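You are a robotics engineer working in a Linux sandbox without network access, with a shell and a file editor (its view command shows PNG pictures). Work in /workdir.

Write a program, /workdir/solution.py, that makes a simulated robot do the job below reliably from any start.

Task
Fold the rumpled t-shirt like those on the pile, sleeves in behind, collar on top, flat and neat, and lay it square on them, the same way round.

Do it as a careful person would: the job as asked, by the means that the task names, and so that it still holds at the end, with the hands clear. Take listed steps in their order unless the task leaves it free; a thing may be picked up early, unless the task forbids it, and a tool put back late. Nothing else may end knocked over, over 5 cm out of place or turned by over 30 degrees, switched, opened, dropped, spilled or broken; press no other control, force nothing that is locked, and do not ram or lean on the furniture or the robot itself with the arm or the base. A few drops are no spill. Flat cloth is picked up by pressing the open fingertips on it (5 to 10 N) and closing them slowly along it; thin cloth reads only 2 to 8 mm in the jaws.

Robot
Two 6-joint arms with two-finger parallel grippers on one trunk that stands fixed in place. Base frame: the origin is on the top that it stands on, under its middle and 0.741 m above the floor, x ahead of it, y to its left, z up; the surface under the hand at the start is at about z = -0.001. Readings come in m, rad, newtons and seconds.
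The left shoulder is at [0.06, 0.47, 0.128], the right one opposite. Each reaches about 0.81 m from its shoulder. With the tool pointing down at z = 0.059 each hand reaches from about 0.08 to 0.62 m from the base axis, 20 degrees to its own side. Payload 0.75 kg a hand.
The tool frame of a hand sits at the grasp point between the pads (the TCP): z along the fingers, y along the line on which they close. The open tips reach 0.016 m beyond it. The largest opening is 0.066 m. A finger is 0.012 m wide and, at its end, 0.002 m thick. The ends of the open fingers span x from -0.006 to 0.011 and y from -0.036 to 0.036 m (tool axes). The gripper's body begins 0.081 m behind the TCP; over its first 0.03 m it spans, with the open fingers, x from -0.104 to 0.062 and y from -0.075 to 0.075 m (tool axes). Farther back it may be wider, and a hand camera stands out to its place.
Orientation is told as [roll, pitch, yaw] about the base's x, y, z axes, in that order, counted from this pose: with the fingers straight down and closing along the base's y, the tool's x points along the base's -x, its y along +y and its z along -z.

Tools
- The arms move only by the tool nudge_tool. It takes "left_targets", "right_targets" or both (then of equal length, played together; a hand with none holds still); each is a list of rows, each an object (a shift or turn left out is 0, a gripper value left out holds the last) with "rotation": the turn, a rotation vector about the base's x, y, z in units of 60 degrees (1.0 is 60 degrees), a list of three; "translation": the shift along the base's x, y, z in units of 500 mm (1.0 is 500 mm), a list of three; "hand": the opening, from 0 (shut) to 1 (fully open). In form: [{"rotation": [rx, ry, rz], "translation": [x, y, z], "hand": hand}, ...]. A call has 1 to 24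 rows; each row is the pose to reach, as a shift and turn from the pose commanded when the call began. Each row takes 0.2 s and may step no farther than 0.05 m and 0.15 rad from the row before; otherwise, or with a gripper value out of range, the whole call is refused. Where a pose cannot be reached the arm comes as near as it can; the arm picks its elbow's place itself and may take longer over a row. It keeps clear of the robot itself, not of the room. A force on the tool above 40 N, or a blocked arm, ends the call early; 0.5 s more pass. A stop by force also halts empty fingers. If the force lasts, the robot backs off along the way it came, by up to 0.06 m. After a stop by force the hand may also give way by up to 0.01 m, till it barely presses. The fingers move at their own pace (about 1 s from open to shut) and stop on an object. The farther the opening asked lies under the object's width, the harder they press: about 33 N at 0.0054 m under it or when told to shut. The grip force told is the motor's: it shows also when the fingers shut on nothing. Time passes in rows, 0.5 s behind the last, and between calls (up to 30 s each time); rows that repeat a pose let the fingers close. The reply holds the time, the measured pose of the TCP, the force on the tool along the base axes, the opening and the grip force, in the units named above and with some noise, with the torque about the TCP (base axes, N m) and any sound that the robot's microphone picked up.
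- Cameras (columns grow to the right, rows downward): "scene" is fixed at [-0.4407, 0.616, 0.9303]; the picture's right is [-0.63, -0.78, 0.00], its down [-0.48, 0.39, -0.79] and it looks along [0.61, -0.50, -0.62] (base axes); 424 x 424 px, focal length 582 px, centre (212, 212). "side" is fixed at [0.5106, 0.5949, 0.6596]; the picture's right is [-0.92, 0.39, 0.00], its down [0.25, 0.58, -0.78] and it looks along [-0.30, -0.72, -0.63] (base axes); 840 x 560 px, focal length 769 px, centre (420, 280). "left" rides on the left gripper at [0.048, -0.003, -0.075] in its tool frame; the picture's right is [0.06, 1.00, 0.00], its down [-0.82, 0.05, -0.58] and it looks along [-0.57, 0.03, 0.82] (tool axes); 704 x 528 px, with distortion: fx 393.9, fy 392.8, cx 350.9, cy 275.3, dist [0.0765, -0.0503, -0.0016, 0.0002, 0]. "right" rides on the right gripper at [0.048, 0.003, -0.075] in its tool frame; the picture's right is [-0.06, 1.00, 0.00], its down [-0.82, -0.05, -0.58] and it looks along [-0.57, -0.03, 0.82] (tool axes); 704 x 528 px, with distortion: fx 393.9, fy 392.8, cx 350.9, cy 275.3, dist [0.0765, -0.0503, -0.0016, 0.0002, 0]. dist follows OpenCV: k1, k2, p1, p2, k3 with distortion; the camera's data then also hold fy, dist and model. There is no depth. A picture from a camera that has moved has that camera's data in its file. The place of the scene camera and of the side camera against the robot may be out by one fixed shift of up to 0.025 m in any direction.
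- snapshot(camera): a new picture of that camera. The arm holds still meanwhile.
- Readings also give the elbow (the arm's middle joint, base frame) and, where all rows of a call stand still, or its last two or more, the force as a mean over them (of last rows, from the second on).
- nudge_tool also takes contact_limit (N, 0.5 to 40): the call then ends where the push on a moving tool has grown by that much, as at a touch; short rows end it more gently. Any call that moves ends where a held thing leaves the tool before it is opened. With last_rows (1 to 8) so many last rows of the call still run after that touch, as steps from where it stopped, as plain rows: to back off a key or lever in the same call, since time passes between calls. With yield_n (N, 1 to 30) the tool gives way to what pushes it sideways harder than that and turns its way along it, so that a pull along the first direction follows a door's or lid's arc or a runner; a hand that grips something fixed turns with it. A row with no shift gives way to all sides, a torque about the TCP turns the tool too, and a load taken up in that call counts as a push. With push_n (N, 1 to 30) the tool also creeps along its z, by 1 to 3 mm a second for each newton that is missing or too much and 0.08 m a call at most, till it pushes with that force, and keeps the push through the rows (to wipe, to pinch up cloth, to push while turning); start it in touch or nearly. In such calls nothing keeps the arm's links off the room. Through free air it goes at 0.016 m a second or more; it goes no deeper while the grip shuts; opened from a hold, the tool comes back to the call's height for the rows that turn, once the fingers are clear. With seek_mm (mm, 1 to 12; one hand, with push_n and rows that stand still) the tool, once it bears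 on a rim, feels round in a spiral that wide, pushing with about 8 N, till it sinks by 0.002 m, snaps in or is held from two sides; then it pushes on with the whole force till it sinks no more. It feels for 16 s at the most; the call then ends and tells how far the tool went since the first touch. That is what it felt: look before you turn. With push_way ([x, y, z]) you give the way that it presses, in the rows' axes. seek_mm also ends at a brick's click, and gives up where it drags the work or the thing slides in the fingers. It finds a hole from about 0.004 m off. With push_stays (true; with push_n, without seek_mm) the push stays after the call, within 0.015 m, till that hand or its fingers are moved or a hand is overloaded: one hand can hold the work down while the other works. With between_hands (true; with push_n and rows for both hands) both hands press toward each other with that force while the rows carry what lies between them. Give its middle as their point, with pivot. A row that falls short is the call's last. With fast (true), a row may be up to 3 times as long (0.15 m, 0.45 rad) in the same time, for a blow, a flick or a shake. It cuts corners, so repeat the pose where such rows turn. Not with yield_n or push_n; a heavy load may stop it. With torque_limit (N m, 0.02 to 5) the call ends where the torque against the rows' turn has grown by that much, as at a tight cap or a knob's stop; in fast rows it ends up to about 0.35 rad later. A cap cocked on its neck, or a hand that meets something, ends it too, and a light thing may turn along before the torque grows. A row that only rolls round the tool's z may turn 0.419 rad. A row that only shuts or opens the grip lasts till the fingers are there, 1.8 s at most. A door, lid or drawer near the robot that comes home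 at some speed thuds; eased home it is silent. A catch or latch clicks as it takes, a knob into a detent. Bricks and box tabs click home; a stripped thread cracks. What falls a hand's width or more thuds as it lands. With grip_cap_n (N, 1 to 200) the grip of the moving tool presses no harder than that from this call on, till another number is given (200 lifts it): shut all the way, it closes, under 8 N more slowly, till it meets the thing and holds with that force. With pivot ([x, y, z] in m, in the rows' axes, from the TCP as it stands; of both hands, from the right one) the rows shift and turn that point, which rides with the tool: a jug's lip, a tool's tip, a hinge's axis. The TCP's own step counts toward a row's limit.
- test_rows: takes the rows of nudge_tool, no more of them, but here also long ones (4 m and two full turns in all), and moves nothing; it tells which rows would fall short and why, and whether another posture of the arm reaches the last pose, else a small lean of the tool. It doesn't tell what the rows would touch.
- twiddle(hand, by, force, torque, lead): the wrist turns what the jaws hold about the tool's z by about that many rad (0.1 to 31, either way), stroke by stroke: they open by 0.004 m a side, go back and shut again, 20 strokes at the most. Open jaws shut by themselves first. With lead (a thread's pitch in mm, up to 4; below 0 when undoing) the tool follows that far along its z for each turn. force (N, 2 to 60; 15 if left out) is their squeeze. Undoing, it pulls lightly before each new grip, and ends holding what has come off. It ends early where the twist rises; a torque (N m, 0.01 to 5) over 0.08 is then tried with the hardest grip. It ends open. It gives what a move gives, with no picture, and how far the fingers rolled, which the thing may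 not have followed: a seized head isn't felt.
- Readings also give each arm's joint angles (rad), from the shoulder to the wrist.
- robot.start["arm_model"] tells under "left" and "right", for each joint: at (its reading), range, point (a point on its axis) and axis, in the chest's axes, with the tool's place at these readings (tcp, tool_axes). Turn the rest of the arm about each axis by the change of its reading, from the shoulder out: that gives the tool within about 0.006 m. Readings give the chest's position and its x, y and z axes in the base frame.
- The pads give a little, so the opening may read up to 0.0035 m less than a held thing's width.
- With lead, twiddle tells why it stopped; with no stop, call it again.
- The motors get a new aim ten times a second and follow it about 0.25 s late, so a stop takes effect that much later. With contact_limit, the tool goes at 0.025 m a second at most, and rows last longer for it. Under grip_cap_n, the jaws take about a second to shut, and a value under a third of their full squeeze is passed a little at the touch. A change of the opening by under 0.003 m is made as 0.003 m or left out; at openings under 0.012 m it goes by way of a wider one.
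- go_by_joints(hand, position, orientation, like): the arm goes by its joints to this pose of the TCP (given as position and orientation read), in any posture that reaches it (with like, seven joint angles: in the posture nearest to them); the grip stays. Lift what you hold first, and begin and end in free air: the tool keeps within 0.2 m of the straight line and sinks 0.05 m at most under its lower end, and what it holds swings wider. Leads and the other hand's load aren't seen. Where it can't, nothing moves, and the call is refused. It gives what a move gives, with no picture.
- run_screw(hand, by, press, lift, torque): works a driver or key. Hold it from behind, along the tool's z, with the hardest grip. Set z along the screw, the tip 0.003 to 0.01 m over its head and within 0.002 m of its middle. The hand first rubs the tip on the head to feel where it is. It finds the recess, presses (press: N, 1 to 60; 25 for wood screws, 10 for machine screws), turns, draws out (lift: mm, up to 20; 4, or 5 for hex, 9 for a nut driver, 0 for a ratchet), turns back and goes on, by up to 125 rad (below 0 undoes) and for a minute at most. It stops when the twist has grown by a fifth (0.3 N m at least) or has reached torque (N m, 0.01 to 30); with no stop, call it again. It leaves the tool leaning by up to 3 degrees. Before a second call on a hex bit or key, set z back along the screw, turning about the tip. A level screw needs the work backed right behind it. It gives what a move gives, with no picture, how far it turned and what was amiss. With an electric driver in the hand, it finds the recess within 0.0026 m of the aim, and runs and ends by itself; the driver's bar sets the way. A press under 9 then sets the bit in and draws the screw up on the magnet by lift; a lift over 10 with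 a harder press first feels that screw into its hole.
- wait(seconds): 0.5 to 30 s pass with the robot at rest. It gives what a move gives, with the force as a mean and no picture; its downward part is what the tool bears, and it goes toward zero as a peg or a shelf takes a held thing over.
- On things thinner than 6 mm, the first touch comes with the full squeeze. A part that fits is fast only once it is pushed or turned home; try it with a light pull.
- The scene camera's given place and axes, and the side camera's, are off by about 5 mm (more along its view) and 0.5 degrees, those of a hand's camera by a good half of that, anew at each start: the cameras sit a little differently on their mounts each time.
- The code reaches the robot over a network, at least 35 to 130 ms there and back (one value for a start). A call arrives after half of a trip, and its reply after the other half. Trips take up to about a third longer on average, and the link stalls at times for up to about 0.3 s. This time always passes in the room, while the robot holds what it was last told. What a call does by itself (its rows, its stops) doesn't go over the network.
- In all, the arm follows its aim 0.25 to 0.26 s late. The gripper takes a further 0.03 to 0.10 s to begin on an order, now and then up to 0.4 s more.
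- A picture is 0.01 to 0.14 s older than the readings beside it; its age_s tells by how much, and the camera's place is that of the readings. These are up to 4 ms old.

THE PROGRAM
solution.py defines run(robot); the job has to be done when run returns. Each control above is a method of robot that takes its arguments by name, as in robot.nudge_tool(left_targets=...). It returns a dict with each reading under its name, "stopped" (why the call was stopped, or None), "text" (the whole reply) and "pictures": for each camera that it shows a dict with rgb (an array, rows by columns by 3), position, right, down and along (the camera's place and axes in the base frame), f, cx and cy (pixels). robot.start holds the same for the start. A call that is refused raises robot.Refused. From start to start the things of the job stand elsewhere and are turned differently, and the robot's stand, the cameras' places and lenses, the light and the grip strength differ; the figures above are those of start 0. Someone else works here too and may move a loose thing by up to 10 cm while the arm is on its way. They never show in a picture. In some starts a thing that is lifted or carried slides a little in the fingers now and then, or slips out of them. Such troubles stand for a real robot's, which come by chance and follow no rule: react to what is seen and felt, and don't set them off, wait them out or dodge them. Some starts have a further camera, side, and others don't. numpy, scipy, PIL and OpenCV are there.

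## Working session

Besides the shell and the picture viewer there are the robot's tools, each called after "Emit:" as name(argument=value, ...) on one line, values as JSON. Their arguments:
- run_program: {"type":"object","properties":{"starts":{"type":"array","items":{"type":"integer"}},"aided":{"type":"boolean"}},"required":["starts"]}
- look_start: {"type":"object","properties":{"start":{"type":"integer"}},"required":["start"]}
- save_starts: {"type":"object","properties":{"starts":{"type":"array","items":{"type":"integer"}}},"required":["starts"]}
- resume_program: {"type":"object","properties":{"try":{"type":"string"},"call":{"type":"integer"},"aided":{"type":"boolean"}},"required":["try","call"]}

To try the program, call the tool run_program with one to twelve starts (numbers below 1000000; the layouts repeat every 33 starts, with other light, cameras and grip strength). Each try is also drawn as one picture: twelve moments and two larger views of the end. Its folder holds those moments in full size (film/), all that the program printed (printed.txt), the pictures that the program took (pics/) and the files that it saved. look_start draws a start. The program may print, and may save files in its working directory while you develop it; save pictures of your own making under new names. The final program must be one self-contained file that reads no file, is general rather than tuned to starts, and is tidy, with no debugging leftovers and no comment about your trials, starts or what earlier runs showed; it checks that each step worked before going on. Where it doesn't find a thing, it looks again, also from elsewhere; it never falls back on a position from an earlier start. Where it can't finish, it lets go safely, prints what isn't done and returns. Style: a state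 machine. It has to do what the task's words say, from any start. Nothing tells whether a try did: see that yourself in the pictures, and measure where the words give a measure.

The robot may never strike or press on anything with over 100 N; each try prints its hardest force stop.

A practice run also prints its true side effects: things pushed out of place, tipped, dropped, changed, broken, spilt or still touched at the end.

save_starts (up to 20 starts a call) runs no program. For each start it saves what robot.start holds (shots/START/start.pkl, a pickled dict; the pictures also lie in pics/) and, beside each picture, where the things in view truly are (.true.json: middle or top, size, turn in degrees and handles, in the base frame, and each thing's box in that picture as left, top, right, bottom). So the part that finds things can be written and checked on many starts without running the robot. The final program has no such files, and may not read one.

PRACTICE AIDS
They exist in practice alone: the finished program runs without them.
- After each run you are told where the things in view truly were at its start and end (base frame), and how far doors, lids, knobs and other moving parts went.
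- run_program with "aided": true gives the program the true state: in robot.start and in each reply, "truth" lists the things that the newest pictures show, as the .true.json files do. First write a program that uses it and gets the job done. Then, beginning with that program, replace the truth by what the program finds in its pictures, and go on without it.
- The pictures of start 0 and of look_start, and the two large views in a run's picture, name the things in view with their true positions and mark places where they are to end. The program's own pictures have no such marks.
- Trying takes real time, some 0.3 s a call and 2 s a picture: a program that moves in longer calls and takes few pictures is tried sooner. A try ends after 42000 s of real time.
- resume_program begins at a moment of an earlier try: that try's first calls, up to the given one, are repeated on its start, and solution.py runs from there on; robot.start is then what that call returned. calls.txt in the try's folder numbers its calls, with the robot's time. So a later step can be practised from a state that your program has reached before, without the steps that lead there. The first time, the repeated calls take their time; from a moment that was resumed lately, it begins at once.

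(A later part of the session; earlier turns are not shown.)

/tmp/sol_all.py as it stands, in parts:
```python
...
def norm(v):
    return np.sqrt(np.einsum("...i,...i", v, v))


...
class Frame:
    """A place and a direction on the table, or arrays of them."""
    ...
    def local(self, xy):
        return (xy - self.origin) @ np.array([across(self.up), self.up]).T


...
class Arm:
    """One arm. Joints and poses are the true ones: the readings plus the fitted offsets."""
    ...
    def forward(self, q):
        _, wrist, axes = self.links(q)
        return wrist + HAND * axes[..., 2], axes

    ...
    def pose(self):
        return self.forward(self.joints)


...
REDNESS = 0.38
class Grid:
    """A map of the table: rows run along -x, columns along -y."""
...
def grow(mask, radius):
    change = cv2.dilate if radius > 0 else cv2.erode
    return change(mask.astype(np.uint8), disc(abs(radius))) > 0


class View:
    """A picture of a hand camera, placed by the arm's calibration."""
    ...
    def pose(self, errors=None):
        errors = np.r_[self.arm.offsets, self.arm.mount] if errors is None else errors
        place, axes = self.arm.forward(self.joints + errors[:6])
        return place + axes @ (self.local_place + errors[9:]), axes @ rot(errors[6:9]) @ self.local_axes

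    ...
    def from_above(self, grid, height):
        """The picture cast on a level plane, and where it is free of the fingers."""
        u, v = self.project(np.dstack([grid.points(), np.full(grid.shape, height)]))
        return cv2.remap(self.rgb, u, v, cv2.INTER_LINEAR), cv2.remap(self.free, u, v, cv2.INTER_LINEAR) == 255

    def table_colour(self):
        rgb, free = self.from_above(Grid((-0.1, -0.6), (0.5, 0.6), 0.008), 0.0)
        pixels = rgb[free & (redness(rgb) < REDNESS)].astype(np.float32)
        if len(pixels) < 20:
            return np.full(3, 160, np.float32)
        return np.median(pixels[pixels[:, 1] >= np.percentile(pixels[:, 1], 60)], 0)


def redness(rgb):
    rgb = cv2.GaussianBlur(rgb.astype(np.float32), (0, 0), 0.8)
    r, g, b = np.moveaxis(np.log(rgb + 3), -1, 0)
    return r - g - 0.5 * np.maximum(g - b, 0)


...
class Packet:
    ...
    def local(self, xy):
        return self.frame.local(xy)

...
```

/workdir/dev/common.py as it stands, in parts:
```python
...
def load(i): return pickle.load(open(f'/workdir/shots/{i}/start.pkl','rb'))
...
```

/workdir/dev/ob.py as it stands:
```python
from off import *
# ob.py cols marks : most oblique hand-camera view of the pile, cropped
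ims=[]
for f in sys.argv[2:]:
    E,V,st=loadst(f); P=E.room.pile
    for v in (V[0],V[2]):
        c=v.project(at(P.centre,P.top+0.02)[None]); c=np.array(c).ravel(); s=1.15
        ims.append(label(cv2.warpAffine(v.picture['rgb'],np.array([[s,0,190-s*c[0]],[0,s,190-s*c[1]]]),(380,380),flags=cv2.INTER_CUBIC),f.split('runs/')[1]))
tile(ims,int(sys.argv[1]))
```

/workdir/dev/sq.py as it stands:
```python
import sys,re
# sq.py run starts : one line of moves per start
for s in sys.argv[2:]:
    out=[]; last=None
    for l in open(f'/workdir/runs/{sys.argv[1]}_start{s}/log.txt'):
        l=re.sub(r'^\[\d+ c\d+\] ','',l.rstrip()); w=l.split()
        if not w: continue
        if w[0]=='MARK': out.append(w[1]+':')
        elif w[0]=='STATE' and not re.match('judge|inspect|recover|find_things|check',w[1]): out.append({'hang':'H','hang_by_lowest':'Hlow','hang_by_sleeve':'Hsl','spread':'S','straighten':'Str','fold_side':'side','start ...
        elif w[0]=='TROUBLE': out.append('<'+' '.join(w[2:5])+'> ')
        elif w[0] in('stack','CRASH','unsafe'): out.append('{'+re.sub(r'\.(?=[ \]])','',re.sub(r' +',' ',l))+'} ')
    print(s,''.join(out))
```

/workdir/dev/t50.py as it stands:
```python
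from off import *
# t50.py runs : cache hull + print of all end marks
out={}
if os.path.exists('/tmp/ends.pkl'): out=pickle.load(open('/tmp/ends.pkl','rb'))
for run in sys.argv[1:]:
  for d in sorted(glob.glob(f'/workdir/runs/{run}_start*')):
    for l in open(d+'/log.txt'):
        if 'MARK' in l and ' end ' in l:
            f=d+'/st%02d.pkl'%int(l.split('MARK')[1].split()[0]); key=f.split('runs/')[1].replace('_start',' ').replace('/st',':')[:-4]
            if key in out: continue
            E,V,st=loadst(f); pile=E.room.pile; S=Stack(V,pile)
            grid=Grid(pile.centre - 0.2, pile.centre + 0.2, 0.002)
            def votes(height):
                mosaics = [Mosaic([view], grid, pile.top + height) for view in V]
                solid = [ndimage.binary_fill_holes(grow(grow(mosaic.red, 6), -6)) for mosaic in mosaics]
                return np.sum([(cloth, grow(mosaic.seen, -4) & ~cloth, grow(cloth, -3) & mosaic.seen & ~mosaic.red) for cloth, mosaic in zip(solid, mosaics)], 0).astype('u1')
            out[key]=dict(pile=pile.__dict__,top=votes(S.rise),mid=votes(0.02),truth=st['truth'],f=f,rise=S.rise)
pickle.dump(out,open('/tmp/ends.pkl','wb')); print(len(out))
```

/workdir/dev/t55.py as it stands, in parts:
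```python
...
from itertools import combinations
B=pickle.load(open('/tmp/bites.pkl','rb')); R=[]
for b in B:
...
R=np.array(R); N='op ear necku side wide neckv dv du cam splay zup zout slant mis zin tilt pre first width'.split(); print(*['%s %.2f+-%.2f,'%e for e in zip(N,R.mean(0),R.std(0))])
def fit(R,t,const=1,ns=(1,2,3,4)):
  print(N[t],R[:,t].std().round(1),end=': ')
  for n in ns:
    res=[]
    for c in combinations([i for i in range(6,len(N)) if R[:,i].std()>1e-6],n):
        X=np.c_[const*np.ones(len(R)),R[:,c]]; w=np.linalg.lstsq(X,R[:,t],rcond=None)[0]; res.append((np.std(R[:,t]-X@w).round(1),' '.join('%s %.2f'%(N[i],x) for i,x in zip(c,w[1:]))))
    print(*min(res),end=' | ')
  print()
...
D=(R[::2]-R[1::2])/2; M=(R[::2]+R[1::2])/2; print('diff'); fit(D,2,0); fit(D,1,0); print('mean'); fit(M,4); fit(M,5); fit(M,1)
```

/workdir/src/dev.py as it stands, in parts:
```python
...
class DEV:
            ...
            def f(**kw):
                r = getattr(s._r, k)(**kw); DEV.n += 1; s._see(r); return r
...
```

Emit:
run_program(starts=[45,37,53,64,106,95,79,85,92,78,109,60], aided=true)

```text
start 45: the program ran to its end; ended at 422 s after 231 calls; force stops 0; side effects: none; picture: runs/088_start45/film.png
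truly, at the start (base frame, m): red t-shirt middle [0.122, -0.163, 0.02], its own corners (two of the hem, then the upper outer ends) [[0.175, -0.148, 0.001], [0.117, -0.169, 0.0], [0.099, -0.097, -0.001], [0.147, -0.284, 0.0]], the middle of its top edge [0.071, -0.191, 0.0], 22% lying open
truly, at the end (base frame, m): red t-shirt middle [-0.04, 0.202, 0.054], its own corners (two of the hem, then the upper outer ends) [[-0.095, 0.118, 0.048], [-0.135, 0.212, 0.056], [-0.049, 0.218, 0.043], [-0.069, 0.166, 0.044]], the middle of its top edge [-0.148, 0.154, 0.041], 29% lying open; folded red t-shirt middle [-0.051, 0.194, 0.029], turned 121.0 degrees; folded red t-shirt middle [-0.057, 0.182, 0.008], turned 119.0 degrees

start 37: the program ran to its end; ended at 460 s after 232 calls; force stops 0; side effects: none; picture: runs/088_start37/film.png
truly, at the start (base frame, m): red t-shirt middle [0.176, -0.145, 0.021], its own corners (two of the hem, then the upper outer ends) [[0.219, -0.11, 0.002], [0.174, -0.152, 0.0], [0.129, -0.094, 0.0], [0.247, -0.246, 0.0]], the middle of its top edge [0.14, -0.191, 0.001], 22% lying open; folded red t-shirt middle [0.075, 0.208, 0.03], turned 104.0 degrees
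truly, at the end (base frame, m): red t-shirt middle [0.079, 0.202, 0.054], its own corners (two of the hem, then the upper outer ends) [[0.008, 0.124, 0.053], [-0.01, 0.23, 0.054], [0.091, 0.246, 0.043], [0.05, 0.189, 0.041]], the middle of its top edge [-0.037, 0.17, 0.035], 29% lying open; folded red t-shirt middle [0.075, 0.208, 0.03], turned 104.0 degrees; folded red t-shirt middle [0.066, 0.202, 0.009], turned 101.0 degrees

start 53: the program ran to its end; ended at 432 s after 233 calls; force stops 0; side effects: none; picture: runs/088_start53/film.png
truly, at the start (base frame, m): red t-shirt middle [0.178, -0.006, 0.015], its own corners (two of the hem, then the upper outer ends) [[0.234, 0.0, -0.004], [0.173, -0.011, -0.005], [0.167, 0.063, -0.006], [0.183, -0.129, -0.005]], the middle of its top edge [0.124, -0.025, -0.005], 22% lying open; folded red t-shirt middle [0.23, 0.214, 0.025], turned 50.0 degrees; folded red t-shirt middle [0.22, 0.212, 0.003], turned 48.0 degrees
truly, at the end (base frame, m): red t-shirt middle [0.244, 0.214, 0.049], its own corners (two of the hem, then the upper outer ends) [[0.147, 0.245, 0.039], [0.232, 0.304, 0.052], [0.278, 0.279, 0.036], [0.197, 0.199, 0.039]], the middle of its top edge [0.162, 0.303, 0.037], 31% lying open; folded red t-shirt middle [0.231, 0.217, 0.025], turned 48.0 degrees; folded red t-shirt middle [0.222, 0.215, 0.003], turned 45.0 degrees

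start 64: the program ran to its end; ended at 487 s after 275 calls; force stops 0; side effects: none; picture: runs/088_start64/film.png
truly, at the start (base frame, m): red t-shirt middle [0.184, -0.171, 0.018], its own corners (two of the hem, then the upper outer ends) [[0.24, -0.166, -0.001], [0.179, -0.175, -0.002], [0.174, -0.102, -0.003], [0.188, -0.294, -0.002]], the middle of its top edge [0.13, -0.189, -0.002], 22% lying open
truly, at the end (base frame, m): red t-shirt middle [0.315, 0.044, 0.052], its own corners (two of the hem, then the upper outer ends) [[0.229, 0.02, 0.044], [0.234, 0.102, 0.052], [0.301, 0.04, 0.039], [0.317, 0.015, 0.039]], the middle of its top edge [0.195, 0.073, 0.031], 28% lying open; folded red t-shirt middle [0.316, 0.055, 0.027], turned 84.0 degrees; folded red t-shirt middle [0.305, 0.053, 0.006], turned 82.0 degrees

start 106: the program ran to its end; ended at 432 s after 242 calls; force stops 0; side effects: none; picture: runs/088_start106/film.png
truly, at the start (base frame, m): red t-shirt middle [0.144, -0.255, 0.019], its own corners (two of the hem, then the upper outer ends) [[0.188, -0.221, 0.0], [0.142, -0.262, -0.001], [0.098, -0.202, -0.002], [0.213, -0.357, -0.001]], the middle of its top edge [0.108, -0.3, -0.001], 22% lying open; folded red t-shirt middle [0.202, 0.177, 0.029], turned 69.0 degrees
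truly, at the end (base frame, m): red t-shirt middle [0.203, 0.179, 0.054], its own corners (two of the hem, then the upper outer ends) [[0.108, 0.166, 0.047], [0.158, 0.243, 0.056], [0.23, 0.205, 0.04], [0.17, 0.135, 0.045]], the middle of its top edge [0.094, 0.24, 0.039], 30% lying open; folded red t-shirt middle [0.202, 0.177, 0.029], turned 69.0 degrees; folded red t-shirt middle [0.193, 0.172, 0.007], turned 66.0 degrees

start 95: the program ran to its end; ended at 439 s after 248 calls; force stops 0; side effects: none; picture: runs/088_start95/film.png
truly, at the start (base frame, m): red t-shirt middle [0.158, 0.103, 0.02], its own corners (two of the hem, then the upper outer ends) [[0.103, 0.097, 0.001], [0.164, 0.107, 0.0], [0.17, 0.034, -0.001], [0.152, 0.226, 0.0]], the middle of its top edge [0.213, 0.122, 0.0], 22% lying open; folded red t-shirt middle [0.061, -0.232, 0.029], turned -118.0 degrees; folded red t-shirt middle [0.071, -0.23, 0.008], turned -121.0 degrees
truly, at the end (base frame, m): red t-shirt middle [0.052, -0.21, 0.053], its own corners (two of the hem, then the upper outer ends) [[0.144, -0.181, 0.048], [0.116, -0.278, 0.041], [0.023, -0.265, 0.044], [0.092, -0.226, 0.045]], the middle of its top edge [0.177, -0.24, 0.042], 29% lying open; folded red t-shirt middle [0.061, -0.232, 0.029], turned -118.0 degrees; folded red t-shirt middle [0.071, -0.23, 0.008], turned -121.0 degrees

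start 79: the program ran to its end; ended at 417 s after 226 calls; force stops 0; side effects: none; picture: runs/088_start79/film.png
truly, at the start (base frame, m): red t-shirt middle [0.165, -0.119, 0.019], its own corners (two of the hem, then the upper outer ends) [[0.22, -0.125, 0.0], [0.158, -0.122, -0.001], [0.168, -0.049, -0.002], [0.143, -0.24, -0.001]], the middle of its top edge [0.107, -0.125, -0.001], 22% lying open
truly, at the end (base frame, m): red t-shirt middle [0.143, 0.167, 0.054], its own corners (two of the hem, then the upper outer ends) [[0.069, 0.098, 0.051], [0.06, 0.195, 0.054], [0.14, 0.238, 0.045], [0.126, 0.151, 0.044]], the middle of its top edge [0.018, 0.143, 0.037], 29% lying open; folded red t-shirt middle [0.133, 0.173, 0.028], turned 99.0 degrees; folded red t-shirt middle [0.122, 0.162, 0.007], turned 96.0 degrees

start 85: the program ran to its end; ended at 520 s after 261 calls; force stops 0; side effects: none; picture: runs/088_start85/film.png
truly, at the start (base frame, m): red t-shirt middle [0.109, -0.125, 0.016], its own corners (two of the hem, then the upper outer ends) [[0.16, -0.101, -0.003], [0.105, -0.131, -0.004], [0.077, -0.063, -0.005], [0.154, -0.24, -0.004]], the middle of its top edge [0.064, -0.16, -0.004], 22% lying open
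truly, at the end (base frame, m): red t-shirt middle [0.063, 0.239, 0.05], its own corners (two of the hem, then the upper outer ends) [[0.002, 0.158, 0.042], [-0.027, 0.239, 0.05], [0.029, 0.272, 0.037], [0.058, 0.202, 0.036]], the middle of its top edge [-0.048, 0.186, 0.037], 28% lying open; folded red t-shirt middle [0.045, 0.231, 0.025], turned 119.0 degrees; folded red t-shirt middle [0.039, 0.216, 0.004], turned 116.0 degrees

start 92: the program ran to its end; ended at 689 s after 371 calls; force stops 0; side effects: none; picture: runs/088_start92/film.png
truly, at the start (base frame, m): red t-shirt middle [0.206, -0.056, 0.012], its own corners (two of the hem, then the upper outer ends) [[0.158, -0.083, -0.007], [0.21, -0.049, -0.008], [0.244, -0.115, -0.009], [0.154, 0.056, -0.008]], the middle of its top edge [0.25, -0.017, -0.008], 22% lying open; folded red t-shirt middle [0.261, -0.314, 0.021], turned -117.0 degrees; folded red t-shirt middle [0.269, -0.311, 0.0], turned -120.0 degrees
truly, at the end (base frame, m): red t-shirt middle [0.272, -0.283, 0.042], its own corners (two of the hem, then the upper outer ends) [[0.364, -0.237, 0.019], [0.336, -0.351, 0.039], [0.264, -0.334, 0.033], [0.316, -0.299, 0.033]], the middle of its top edge [0.392, -0.308, 0.023], 29% lying open; folded red t-shirt middle [0.261, -0.314, 0.021], turned -117.0 degrees; folded red t-shirt middle [0.269, -0.311, 0.0], turned -120.0 degrees

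start 78: the program ran to its end; ended at 442 s after 234 calls; force stops 0; side effects: none; picture: runs/088_start78/film.png
truly, at the start (base frame, m): red t-shirt middle [0.122, -0.163, 0.019], its own corners (two of the hem, then the upper outer ends) [[0.175, -0.148, 0.0], [0.117, -0.169, -0.001], [0.099, -0.097, -0.002], [0.147, -0.284, -0.001]], the middle of its top edge [0.071, -0.191, -0.001], 22% lying open
truly, at the end (base frame, m): red t-shirt middle [-0.046, 0.203, 0.054], its own corners (two of the hem, then the upper outer ends) [[-0.113, 0.136, 0.043], [-0.116, 0.194, 0.055], [-0.092, 0.247, 0.041], [-0.071, 0.172, 0.04]], the middle of its top edge [-0.16, 0.156, 0.04], 29% lying open; folded red t-shirt middle [-0.051, 0.194, 0.028], turned 121.0 degrees; folded red t-shirt middle [-0.057, 0.182, 0.007], turned 119.0 degrees

start 109: the program ran to its end; ended at 518 s after 306 calls; force stops 0; side effects: none; picture: runs/088_start109/film.png
truly, at the start (base frame, m): red t-shirt middle [0.188, 0.238, 0.016], its own corners (two of the hem, then the upper outer ends) [[0.138, 0.214, -0.003], [0.192, 0.244, -0.004], [0.222, 0.177, -0.005], [0.142, 0.352, -0.004]], the middle of its top edge [0.233, 0.274, -0.004], 22% lying open; folded red t-shirt middle [0.206, -0.17, 0.026], turned -62.0 degrees; folded red t-shirt middle [0.211, -0.165, 0.004], turned -64.0 degrees
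truly, at the end (base frame, m): red t-shirt middle [0.189, -0.172, 0.051], its own corners (two of the hem, then the upper outer ends) [[0.242, -0.1, 0.047], [0.276, -0.181, 0.049], [0.196, -0.171, 0.037], [0.186, -0.149, 0.043]], the middle of its top edge [0.306, -0.108, 0.038], 30% lying open; folded red t-shirt middle [0.206, -0.17, 0.026], turned -62.0 degrees; folded red t-shirt middle [0.211, -0.165, 0.004], turned -64.0 degrees

start 60: the program ran to its end; ended at 519 s after 284 calls; force stops 0; side effects: none; picture: runs/088_start60/film.png
truly, at the start (base frame, m): red t-shirt middle [0.204, 0.09, 0.021], its own corners (two of the hem, then the upper outer ends) [[0.152, 0.071, 0.002], [0.208, 0.096, 0.001], [0.232, 0.026, 0.0], [0.167, 0.208, 0.001]], the middle of its top edge [0.252, 0.122, 0.001], 22% lying open; folded red t-shirt middle [0.201, -0.237, 0.03], turned -112.0 degrees; folded red t-shirt middle [0.211, -0.242, 0.009], turned -114.0 degrees
truly, at the end (base frame, m): red t-shirt middle [0.188, -0.223, 0.055], its own corners (two of the hem, then the upper outer ends) [[0.284, -0.191, 0.053], [0.238, -0.293, 0.057], [0.167, -0.29, 0.048], [0.257, -0.215, 0.063]], the middle of its top edge [0.308, -0.26, 0.042], 29% lying open; folded red t-shirt middle [0.201, -0.237, 0.03], turned -112.0 degrees; folded red t-shirt middle [0.211, -0.242, 0.009], turned -114.0 degrees
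```

```bash
cd /workdir/dev; S="45 37 53 64 106 95 79 85 92 78 109 60"; python3 sq.py 088 $S; M=$(for s in $S; do ls ../runs/088_start$s/st*.pkl | tail -1; done); python3 ob.py 6 $M && echo ok
```

```text
45 1:H 2:S 3:halve 4:tug 5:side 6:side 7:stack 8:{stack 24 [5 3] [-1 -5] [191 223] -25 [5 3 4] 1.01} 
37 1:H 2:S 3:halve 4:tug 5:side 6:side 7:stack 8:{stack 24 [ 5 -9] [12 2] [205 219] 4 [5 3 6] 0.67} 
53 1:H 2:S 3:halve 4:tug 5:side 6:side 7:stack 8:{stack 20 [14 2] [ 3 -5] [204 224] -20 [3 3 4] 0.79} 
64 1:H 2:S 3:halve 4:tug 5:tug 6:tug 7:tug 8:side 9:side 10:stack 11:{stack 36 [ 1 -11] [11 8] [201 224] -6 [6 4 6] 0.49} 
106 1:H 2:S 3:halve 4:tug 5:tug 6:side 7:side 8:stack 9:{stack 36 [ 8 -6] [ 6 15] [202 235] -15 [3 4 6] 0.6} 
95 1:H 2:S 3:halve 4:tug 5:tug 6:side 7:side 8:stack 9:{stack 20 [-1 24] [19 1] [206 251] 32 [ 5 7 14] 1.26} 
79 1:H 2:S 3:halve 4:tug 5:side 6:side 7:stack 8:{stack 24 [ 0 -2] [3 2] [192 226] 5 [4 4 4] 0.29} 
85 1:H 2:S 3:halve 4:tug 5:tug 6:side 7:side 8:stack 9:{stack 24 [ 6 12] [ 5 -11] [202 227] -11 [10 3 6] 0.64} 
92 1:H 2:S 3:Str 4:Hsl 5:S 6:Str 7:halve 8:relay 9:tug 10:tug 11:side 12:side 13:stack 14:{stack 24 [-9 4] [27 6] [206 237] 72 [5 2 9] 2.86} 
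78 1:H 2:S 3:halve 4:tug 5:side 6:side 7:stack 8:{stack 32 [2 3] [-1 3] [187 230] -25 [7 2 3] 0.99} 
109 1:H <pinch caught no> 2:H 3:S 4:halve 5:tug 6:tug 7:tug 8:tug 9:side 10:side 11:stack 12:{stack 28 [4 2] [13 5] [204 233] 4 [3 2 5] 0.66} 
60 1:H 2:S 3:Hsl 4:S 5:halve 6:tug 7:side 8:side 9:stack 10:{stack 24 [ 5 10] [17 -3] [210 233] 17 [8 3 7] 0.88} 
ok
```

View /workdir/pics/m.png

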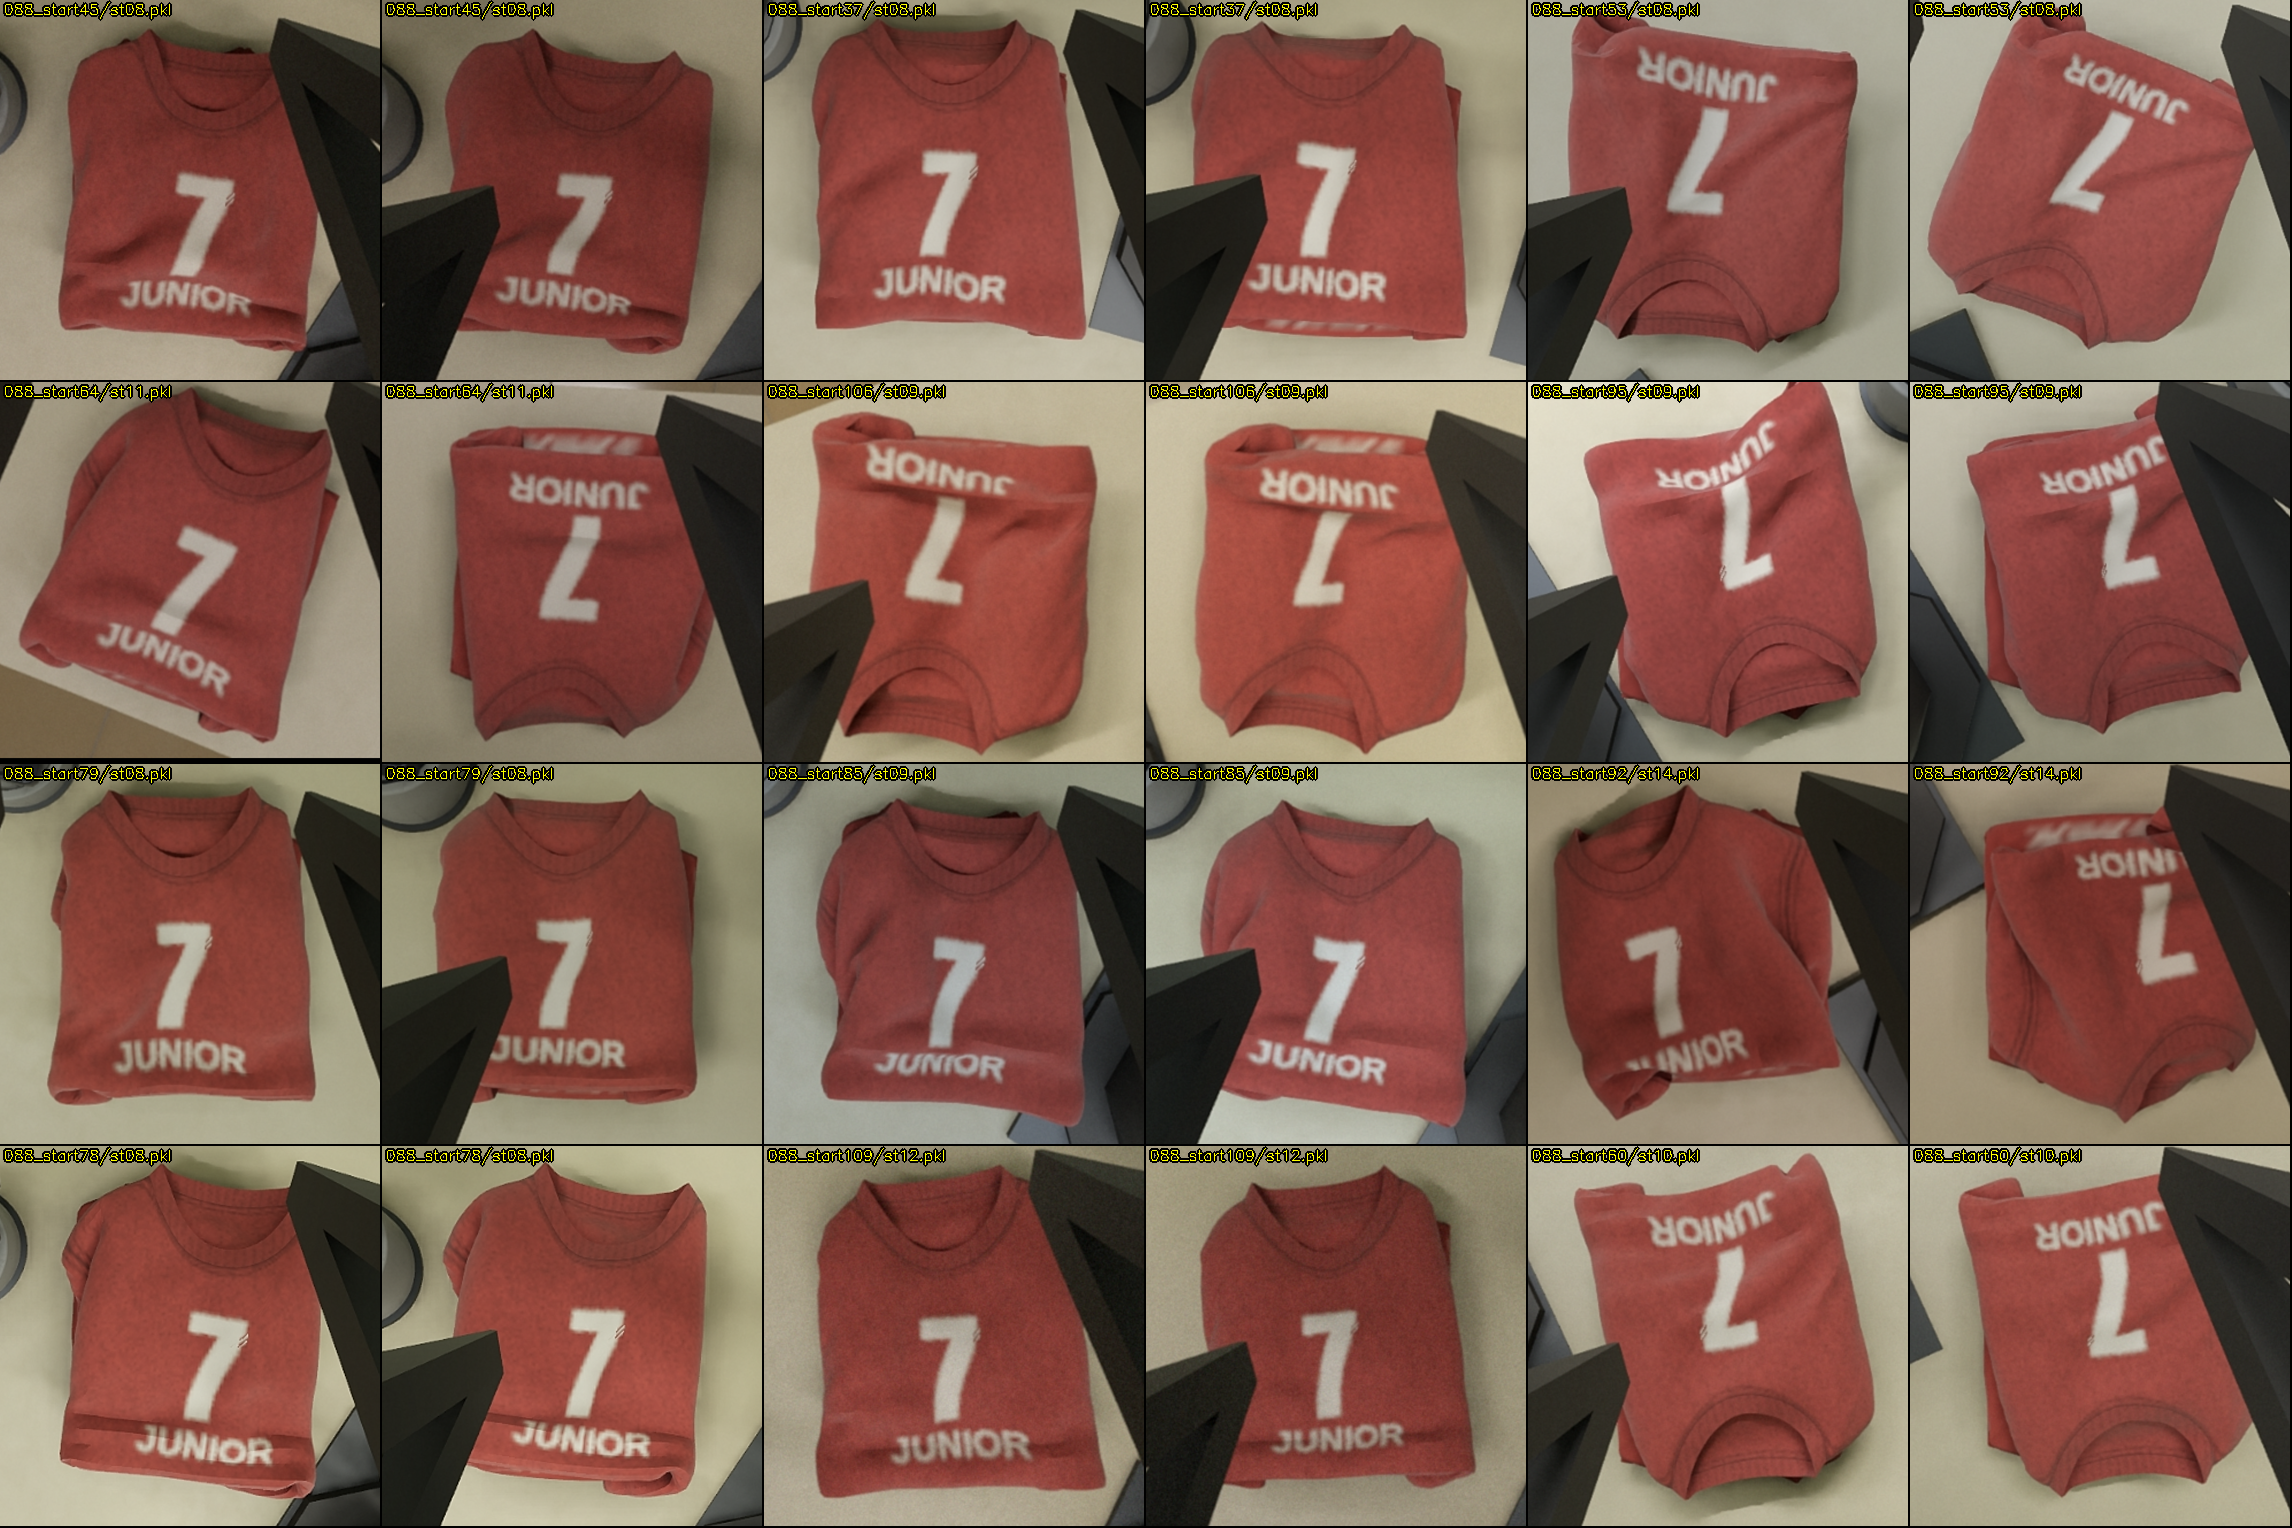

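```bash
cd /workdir/dev; R=../runs/088_start; timeout 300 python3 t57.py 088_92:13 088_95:08 088_60:09 088_106:08 088_78:07 088_45:07; for s in 92 95 60 106 78 45; do grep -A8 "STATE judge_sides" $R$s/log.txt | grep -E "sides|pinch|hover" | grep -v STATE | tail -4 | cut -d']' -f2- | tr '\n' ' '; echo; done;  python3 hm.py +6 ${R}92/st{10,11,12,13}.pkl ${R}95/st{06,08}.pkl && echo ok
```

```text
088_92:13 6s ax0.04 [  9. -83.]  | l c9.8 sl0.8 sp1.25 [ 0 0 0 0 -2 3 3 -2 -2 0] t[-16 -7  0] | r c1.7 sl0.4 sp0.55 [ 0 0 0 0 0 0 0 0 -1 -4] t[0 1 1]
088_95:08 2s ax-0.01 [  0. -84.]  | l c1.9 sl0.8 sp0.90 [0 0 0 1 2 0 0 0 0 0] t[-10  1  6] | r c0.8 sl0.4 sp0.90 [ 0 0 0 -1 -2 -2 -2 -1 0 0] t[-3 0 0]
088_60:09 3s ax-0.06 [  0. -86.]  | l c2.5 sl0.7 sp1.25 [ 0 0 0 1 0 -2 -2 0 0 0] t[-13 -1  2] | r c0.4 sl0.9 sp0.55 [ 0 0 0 0 0 0 0 0 0 -1] t[ 0 0 -2]
088_106:08 2s ax-0.01 [ -0. -83.]  | l c0.1 sl0.8 sp1.25 [0 0 0 0 0 0 0 0 0 0] t[0 0 0] | r c0.7 sl0.8 sp0.55 [0 0 0 0 1 0 0 0 0 0] t[-6 0 0]
088_78:07 5s ax-0.01 [ -0. -85.]  | l c2.0 sl0.8 sp1.25 [ 0 0 -2 0 0 0 0 0 -1 -3] t[0 2 8] | r c13.3 sl0.8 sp0.55 [ 6 0 0 2 1 -2 -2 1 3 1] t[-17 -5  2]
088_45:07 5s ax0.03 [ -0. -83.]  | l c1.9 sl0.8 sp1.25 [ 0 0 -2 0 0 0 0 0 -1 -1] t[0 2 8] | r c12.7 sl0.8 sp0.55 [ 6 0 0 1 1 -2 -2 1 3 1] t[-17 -5  1]
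 sides [0.154 0.223] [0.08  0.084 0.084 0.083 0.08 ] [0.078 0.076 0.073 0.07  0.065]  hover shift mm [ 0 -4] changed cm2 0.0  hover shift mm [ 10 -10] changed cm2 0.16  pinch 0 [0.0019, 0.007] 
 sides [0.162 0.226] [0.082 0.081 0.081 0.078 0.074] [0.083 0.084 0.084 0.079 0.077]  hover shift mm [2 0] changed cm2 0.0  hover shift mm [ 2 -2] changed cm2 0.0  pinch 0 [0.0032, 0.0061] 
 sides [0.161 0.231] [0.082 0.075 0.072 0.065 0.059] [0.084 0.088 0.089 0.089 0.089]  hover shift mm [ 0 -2] changed cm2 0.0  hover shift mm [ 6 -8] changed cm2 0.0  pinch 0 [0.0042, 0.0066] 
 sides [0.166 0.224] [0.084 0.085 0.083 0.078 0.075] [0.084 0.085 0.085 0.082 0.08 ]  hover shift mm [ 2 -2] changed cm2 0.0  hover shift mm [-8 -4] changed cm2 0.0  pinch 0 [0.0031, 0.0043] 
 sides [0.156 0.229] [0.079 0.078 0.075 0.072 0.07 ] [0.08  0.082 0.082 0.078 0.074]  hover shift mm [-4 -2] changed cm2 0.0  hover shift mm [-2  0] changed cm2 0.0  pinch 0 [0.003, 0.0038] 
 sides [0.154 0.223] [0.078 0.081 0.082 0.081 0.08 ] [0.079 0.078 0.075 0.072 0.068]  hover shift mm [-8 -6] changed cm2 0.0  hover shift mm [-6  2] changed cm2 0.0  pinch 0 [0.004, 0.0064] 
ok
```

View /workdir/pics/m.png

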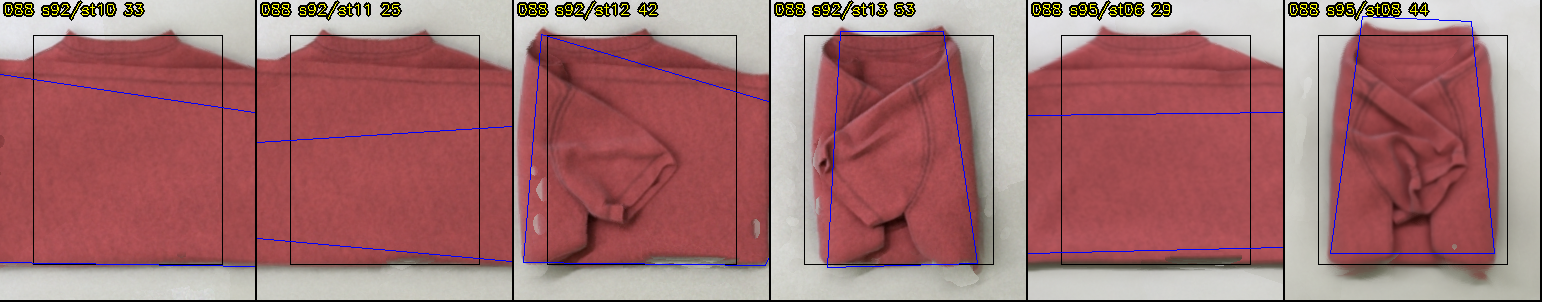

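```bash
cd /workdir/dev; cat pc2.py; timeout 200 python3 t50.py 088; timeout 370 python3 t53.py
```

```text
import sys,glob,re,cv2,numpy as np
from off import tile,label
# pc2.py cols run_start... : crops of the two pictures at the last press
ims=[]
for a in sys.argv[2:]:
    d='/workdir/runs/'+a.replace('_','_start'); c=int(re.findall(r'c(\d+)\][^\n]*push_n',open(d+'/moves.txt').read())[-1])
    calls=[int(l.split()[0]) for l in open(d+'/calls.txt') if 'snapshot' in l]
    pics=sorted(glob.glob(d+'/pics/*.png'),key=lambda p:int(p.split('/')[-1].split('_')[0])); k=min(i for i,n in enumerate(calls) if n>=c)
    op=eval(open(d+'/log.txt').read().split('] pinch ')[-1].split('\n')[0][2:])
    for j in (0,1):
        f=pics[k+j-len(calls)]; im=cv2.imread(f)[120:400,190:510,::-1]; ims.append(label(np.clip(im*(210/np.percentile(im,97)),0,255).astype('u1'),a+' '+f.split('_')[-1][0]+' %.1f'%(op[j]*1e3)))
tile(ims,int(sys.argv[1]),scale=0.78)
65
103
```

```bash
cd /workdir/dev; cat > t61.py <<'EOF'
from off import *
from collections import Counter
B=pickle.load(open('/tmp/bites.pkl','rb')); c=Counter(b['key'] for b in B); B=[b for b in B if c[b['key']]==2]; pickle.dump(B,open('/tmp/bites.pkl','wb'))
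s=open('t55.py').read().replace('for i in range(6,len(N)) if','for i in [0]+list(range(6,len(N))) if i!=t and'); exec(s)
print('key op1 op2 dv1 dv2 du1 du2 slant neck ears')
for b,r,q in zip(B[::2],R[::2],R[1::2]):
    if b['key'][:3]=='088' or abs(r[2])>28: print(b['key'],'op',r[0].round(1),q[0].round(1),'dv',r[6].round(),q[6].round(),'du',r[7].round(),q[7].round(),'sl',r[12].round(1),q[12].round(1),'zin',r[14].round(),q[14].round(),'spl',r[9].round(1),q[9].round(1),'neck',r[2].round(),'ear',r[1].round(),q[1].round())
EOF
python3 t61.py | sed 's/\.0 / /g'
```

```text
op 4.90+-1.45, ear 27.59+-9.10, necku 0.00+-23.34, side 32.22+-6.09, wide 201.43+-10.51, neckv 193.52+-8.40, dv 21.60+-2.64, du 36.45+-2.60, cam 0.64+-0.77, splay -0.30+-0.23, zup 0.11+-0.19, zout -0.61+-0.29, slant 0.75+-0.16, mis 0.35+-0.29, zin 15.13+-1.46, tilt 0.29+-0.01, pre 0.00+-10.89, first 0.00+-1.00, width 160.69+-6.25,
op 1.5: 1.4 du -0.04 | 1.3 dv 0.16 first 0.38 | 1.3 cam -0.14 splay -1.47 first 0.36 | 1.2 dv 0.20 splay -1.78 slant 3.44 first 0.31 | 
ear 9.1: 7.7 op 3.30 | 6.7 op 3.24 mis 13.20 | 6 op 3.10 du -1.12 mis 11.90 | 5.6 op 3.09 du -0.98 zup -12.00 mis 10.43 | 
side 6.1: 4.9 mis 12.24 | 4.8 mis 12.35 width -0.13 | 4.8 cam 0.77 mis 11.74 width -0.13 | 4.7 du 0.31 cam 0.74 mis 12.14 width -0.14 | 
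diff
necku 23.0: 18.9 op 11.92 | 17.4 op 14.41 first -8.04 | 16 op 12.75 du -4.00 first -7.97 | 14.9 op 10.92 dv 4.90 zup -50.19 first -9.30 | 
ear 7.1: 5.9 op 3.48 | 4.8 op 3.85 mis 14.58 | 4.2 op 4.05 zup -15.39 zout 13.19 | 3.9 op 2.98 du -1.14 zup -13.98 mis 11.70 | 
mean
wide 10.5: 9.1 zout 40.76 | 8.2 dv -1.97 zout 52.95 | 7.7 dv -1.91 zout 49.03 width 0.44 | 7.5 dv -2.04 zout 45.83 tilt 584.09 width 0.43 | 
neckv 8.4: 7.1 tilt -1297.26 | 6.3 dv -1.55 tilt -1096.81 | 5.7 dv -1.89 zup 23.05 tilt -929.01 | 5.4 op -2.19 dv -1.71 zup 25.82 tilt -936.30 | 
ear 5.6: 4.9 mis 15.90 | 4.1 op 2.99 tilt 809.57 | 3.7 op 3.43 zup -14.89 tilt 729.21 | 3.4 op 3.12 dv 0.68 zup -17.42 tilt 628.43 | 
key op1 op2 dv1 dv2 du1 du2 slant neck ears
082 45:08 op 4.2 6.6 dv 20 21 du 37 37 sl 0.8 0.8 zin 16 17 spl -0.6 -0.4 neck 41 ear 40 17.0
087 60:09 op 4.2 3.5 dv 21 21 du 37 37 sl 0.8 0.8 zin 15 17 spl -0.1 -0.6 neck 36 ear 33 21.0
087 79:22 op 4.2 4.8 dv 21 20 du 36 37 sl 0.8 0.8 zin 14 14 spl -0.3 -0.1 neck -32 ear 22 29.0
087 85:24 op 3.9 6.2 dv 22 26 du 38 30 sl 0.8 0.4 zin 14 16 spl -0.3 -0.5 neck -56 ear 19 47.0
087 95:11 op 3 6.8 dv 17 21 du 39 35 sl 1.1 0.8 zin 14 16 spl 0.2 -0.3 neck -47 ear 13 43.0
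087 95:20 op 1.7 7 dv 16 19 du 40 35 sl 1.1 0.8 zin 14 16 spl 0.2 -0.3 neck -37 ear 7 35.0
088 37:08 op 3.2 3.8 dv 22 22 du 39 37 sl 0.4 0.4 zin 14 18 spl -0.4 -0.6 neck -8 ear 20 18.0
088 45:08 op 4 6.4 dv 17 21 du 37 38 sl 0.8 0.8 zin 16 17 spl -0.5 -0.4 neck 17 ear 33 21.0
088 53:08 op 3.4 5.4 dv 22 20 du 39 35 sl 0.8 0.8 zin 16 12 spl -0.2 -0.2 neck -20 ear 19 31.0
088 60:10 op 4.2 6.6 dv 23 19 du 40 35 sl 0.9 0.7 zin 14 16 spl 0.2 -0.5 neck -12 ear 26 36.0
088 78:08 op 3 3.8 dv 20 20 du 37 37 sl 0.8 0.8 zin 15 16 spl -0.5 -0.4 neck 26 ear 30 16.0
088 79:08 op 6.1 3.5 dv 22 20 du 37 35 sl 0.8 0.4 zin 15 15 spl -0.2 -0.2 neck 11 ear 27 19.0
088 85:09 op 3.9 3.9 dv 18 25 du 37 40 sl 0.3 0.5 zin 16 15 spl -0.4 -0.6 neck 7 ear 39 24.0
088 92:14 op 1.9 7 dv 16 22 du 35 36 sl 0.4 0.8 zin 14 14 spl -0.2 -0.5 neck -68 ear 11 34.0
088 95:09 op 3.2 6.1 dv 19 18 du 37 35 sl 0.4 0.8 zin 17 15 spl -0.6 -0.2 neck -46 ear 15 53.0
```

```bash
cd /workdir/dev; cat > t62.py <<'EOF'
from off import *
s=open('t55.py').read().split('def fit')[0].replace("print(*","(lambda *a:0)(*"); exec(s)
X=[]
for b in B:
    F=Frame(**b['frame']); row=[]; su=np.sign(F.local(b['tr'][0,:2])[0]); u,v=F.local(b['outline']).T; u=su*u
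    v0=np.median(v[(abs(u-0.05)<0.015)&(v<0.03)]); u0=np.median(u[(u>0)&(v>0.015)&(v<0.05)])
    for k in ('hov',):
        w=View.__new__(View); w.__dict__.update(b[k]); a=Arm.__new__(Arm); a.__dict__.update(b[k]['arm']); w.arm=a
        class RG(Grid):
            def points(s): p=Grid.points(s); return F(su*p[...,1],p[...,0])
        g=RG((-0.04,0.0),(0.07,0.13),0.001); P=Grid.points(g); eye=w.pose()[0]; e=F.local(eye[:2])*[su,1]
        rgb,free=w.from_above(g,b['table']+0.012); red=(redness(rgb/w.table_colour()*160)>REDNESS); edge=red&~grow(red,-1)&grow(free,-3)&grow(~red&(rgb[...,1]>0.45*w.table_colour()[1]),3)
        ev=P[edge&(abs(P[...,1]-0.05)<0.015)&(abs(P[...,0]-v0)<0.02)][:,0]; eu=P[edge&(abs(P[...,0]-0.033)<0.018)&(abs(P[...,1]-u0)<0.02)][:,1]
        row+=[1e3*(np.median(ev)-v0) if len(ev)>5 else 0,1e3*(np.median(eu)-u0) if len(eu)>5 else 0,(e[1]-v0)/eye[2],(e[0]-u0)/eye[2]]
    X.append(row)
X=np.array(X); print(X.mean(0),X.std(0),(X==0).mean(0),np.corrcoef(X.T)[:2])
for i in (0,1):
    A=np.c_[np.ones(len(X)),X[:,2+i],abs(X[:,2+i])]; k=X[:,i]!=0; w=np.linalg.lstsq(A[k],X[k,i],rcond=None)[0]; X[k,i]-=A[k]@w; print(w,X[k,i].std())
R=np.c_[R,X[:,:2]]; N+=['hv','hu']
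exec('def fit'+open('t55.py').read().split('def fit')[1].replace('for i in range(6,len(N)) if','for i in [0]+list(range(6,len(N))) if i!=t and'))
print(np.corrcoef(np.c_[D[:,:3],D[:,-2:]].T)[:3,3:])
EOF
timeout 500 python3 t62.py
```

```text
[-4.533  0.552  0.186  0.252] [4.418 0.987 0.214 0.193] [0.202 0.574 0.    0.   ] [[ 1.     0.324 -0.834 -0.615]
 [ 0.324  1.    -0.402 -0.491]]
[  0.874  -0.345 -24.414] 2.138886404519785
[ 1.056 -1.081  1.916] 1.1339896996290475
op 1.5: 1.4 du -0.04 | 1.3 dv 0.16 first 0.38 | 1.2 dv 0.25 slant 2.95 hv -0.24 | 1.2 dv 0.17 zout -2.66 mis 2.44 hv -0.24 | 
ear 9.1: 7.7 op 3.30 | 6.7 op 3.24 mis 13.20 | 6.0 op 3.10 du -1.12 mis 11.90 | 5.6 op 3.09 du -0.98 zup -12.00 mis 10.43 | 
side 6.1: 4.9 mis 12.24 | 4.8 mis 12.35 width -0.13 | 4.8 cam 0.77 mis 11.74 width -0.13 | 4.7 du 0.31 cam 0.74 mis 12.14 width -0.14 | 
diff
necku 23.0: 18.9 op 11.92 | 17.4 op 14.41 first -8.04 | 16.0 op 12.75 du -4.00 first -7.97 | 14.9 op 10.92 dv 4.90 zup -50.19 first -9.30 | 
ear 7.1: 5.9 op 3.48 | 4.8 op 3.85 mis 14.58 | 4.2 op 4.05 zup -15.39 zout 13.19 | 3.9 op 2.98 du -1.14 zup -13.98 mis 11.70 | 
mean
wide 10.5: 9.1 zout 40.76 | 8.2 dv -1.97 zout 52.95 | 7.7 dv -1.91 zout 49.03 width 0.44 | 7.5 dv -2.04 zout 45.83 tilt 584.09 width 0.43 | 
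neckv 8.4: 7.1 tilt -1297.26 | 6.3 dv -1.55 tilt -1096.81 | 5.7 dv -1.89 zup 23.05 tilt -929.01 | 5.4 op -2.19 dv -1.71 zup 25.82 tilt -936.30 | 
ear 5.6: 4.9 mis 15.90 | 4.1 op 2.99 tilt 809.57 | 3.7 op 3.43 zup -14.89 tilt 729.21 | 3.4 op 3.12 dv 0.68 zup -17.42 tilt 628.43 | 
[[-0.424  0.021]
 [-0.036 -0.161]
 [-0.041 -0.204]]
```

```bash
cd /workdir/dev; cat > t63.py <<'EOF'
from off import *
s=open('t55.py').read().split('def fit')[0].replace("print(*","(lambda *a:0)(*"); exec(s)
X=[]
for b in B:
    a=Arm.__new__(Arm); a.__dict__.update(b['pr']['arm']); p,A=a.forward(b['J']); X.append([-A[-13:-9,2,2].mean(),norm(p[-13:-9,:2]-a.shoulder[:2]).mean()**2,b['key'][:3]=='088'])
X=np.array(X); R=np.c_[R,X[:,:2],R[:,N.index('first')]*(1-X[:,2]),R[:,N.index('pre')]*(1-X[:,2])]; N+=['zdown','reach','first0','pre0']; D=(R[::2]-R[1::2])/2
for t in (2,1):
  for c in ('op zup','op zup first0','op zup pre0','op zup pre0 zdown','op zup pre0 reach','op zup pre0 zdown reach','op zup pre0 dv','op zup pre0 first dv mis','op zup pre0 dv zdown reach'):
    A=D[:,[N.index(k) for k in c.split()]]; w=np.linalg.lstsq(A,D[:,t],rcond=None)[0]; r=np.std(D[:,t]-A@w); se=r*np.sqrt(np.diag(np.linalg.inv(A.T@A))); print(N[t],r.round(1),*['%s %.1f(%.1f)'%e for e in zip(c.split(),w,se)])
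EOF
timeout 500 python3 t63.py
```

```text
necku 18.4 op 11.2(2.4) zup -29.2(18.1)
necku 16.5 op 13.2(2.2) zup -44.9(16.9) first0 -9.7(2.9)
necku 16.4 op 9.9(2.2) zup -47.2(16.9) pre0 0.9(0.3)
necku 15.5 op 12.7(2.4) zup -47.1(16.0) pre0 0.7(0.3) zdown 25.3(10.9)
necku 16.0 op 11.6(2.4) zup -55.1(17.3) pre0 0.8(0.3) reach -22.5(14.5)
necku 15.5 op 12.7(2.4) zup -43.7(18.0) pre0 0.7(0.3) zdown 31.2(18.1) reach 9.6(23.3)
necku 15.4 op 7.4(2.2) zup -54.5(16.1) pre0 0.8(0.2) dv 4.3(1.6)
necku 13.7 op 9.9(2.1) zup -55.1(14.9) pre0 0.6(0.2) first -6.2(2.5) dv 4.2(1.5) mis 11.0(9.7)
necku 14.4 op 10.0(2.4) zup -61.5(17.9) pre0 0.7(0.2) dv 4.7(1.7) zdown 12.6(18.1) reach -18.4(23.9)
ear 5.3 op 3.1(0.7) zup -17.5(5.2)
ear 4.7 op 3.6(0.6) zup -21.9(4.8) first0 -2.7(0.8)
ear 5.2 op 2.9(0.7) zup -19.9(5.3) pre0 0.1(0.1)
ear 4.0 op 4.7(0.6) zup -19.7(4.2) pre0 0.0(0.1) zdown 15.9(2.8)
ear 4.7 op 3.9(0.7) zup -24.5(5.1) pre0 0.1(0.1) reach -13.3(4.3)
ear 3.9 op 4.7(0.6) zup -16.7(4.5) pre0 0.0(0.1) zdown 21.2(4.6) reach 8.6(5.9)
ear 4.9 op 2.2(0.7) zup -21.8(5.2) pre0 0.1(0.1) dv 1.1(0.5)
ear 4.0 op 3.0(0.6) zup -19.0(4.4) pre0 0.1(0.1) first -1.0(0.7) dv 1.0(0.4) mis 10.5(2.8)
ear 3.7 op 4.1(0.6) zup -20.3(4.7) pre0 -0.0(0.1) dv 0.9(0.4) zdown 17.5(4.7) reach 2.9(6.2)
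```

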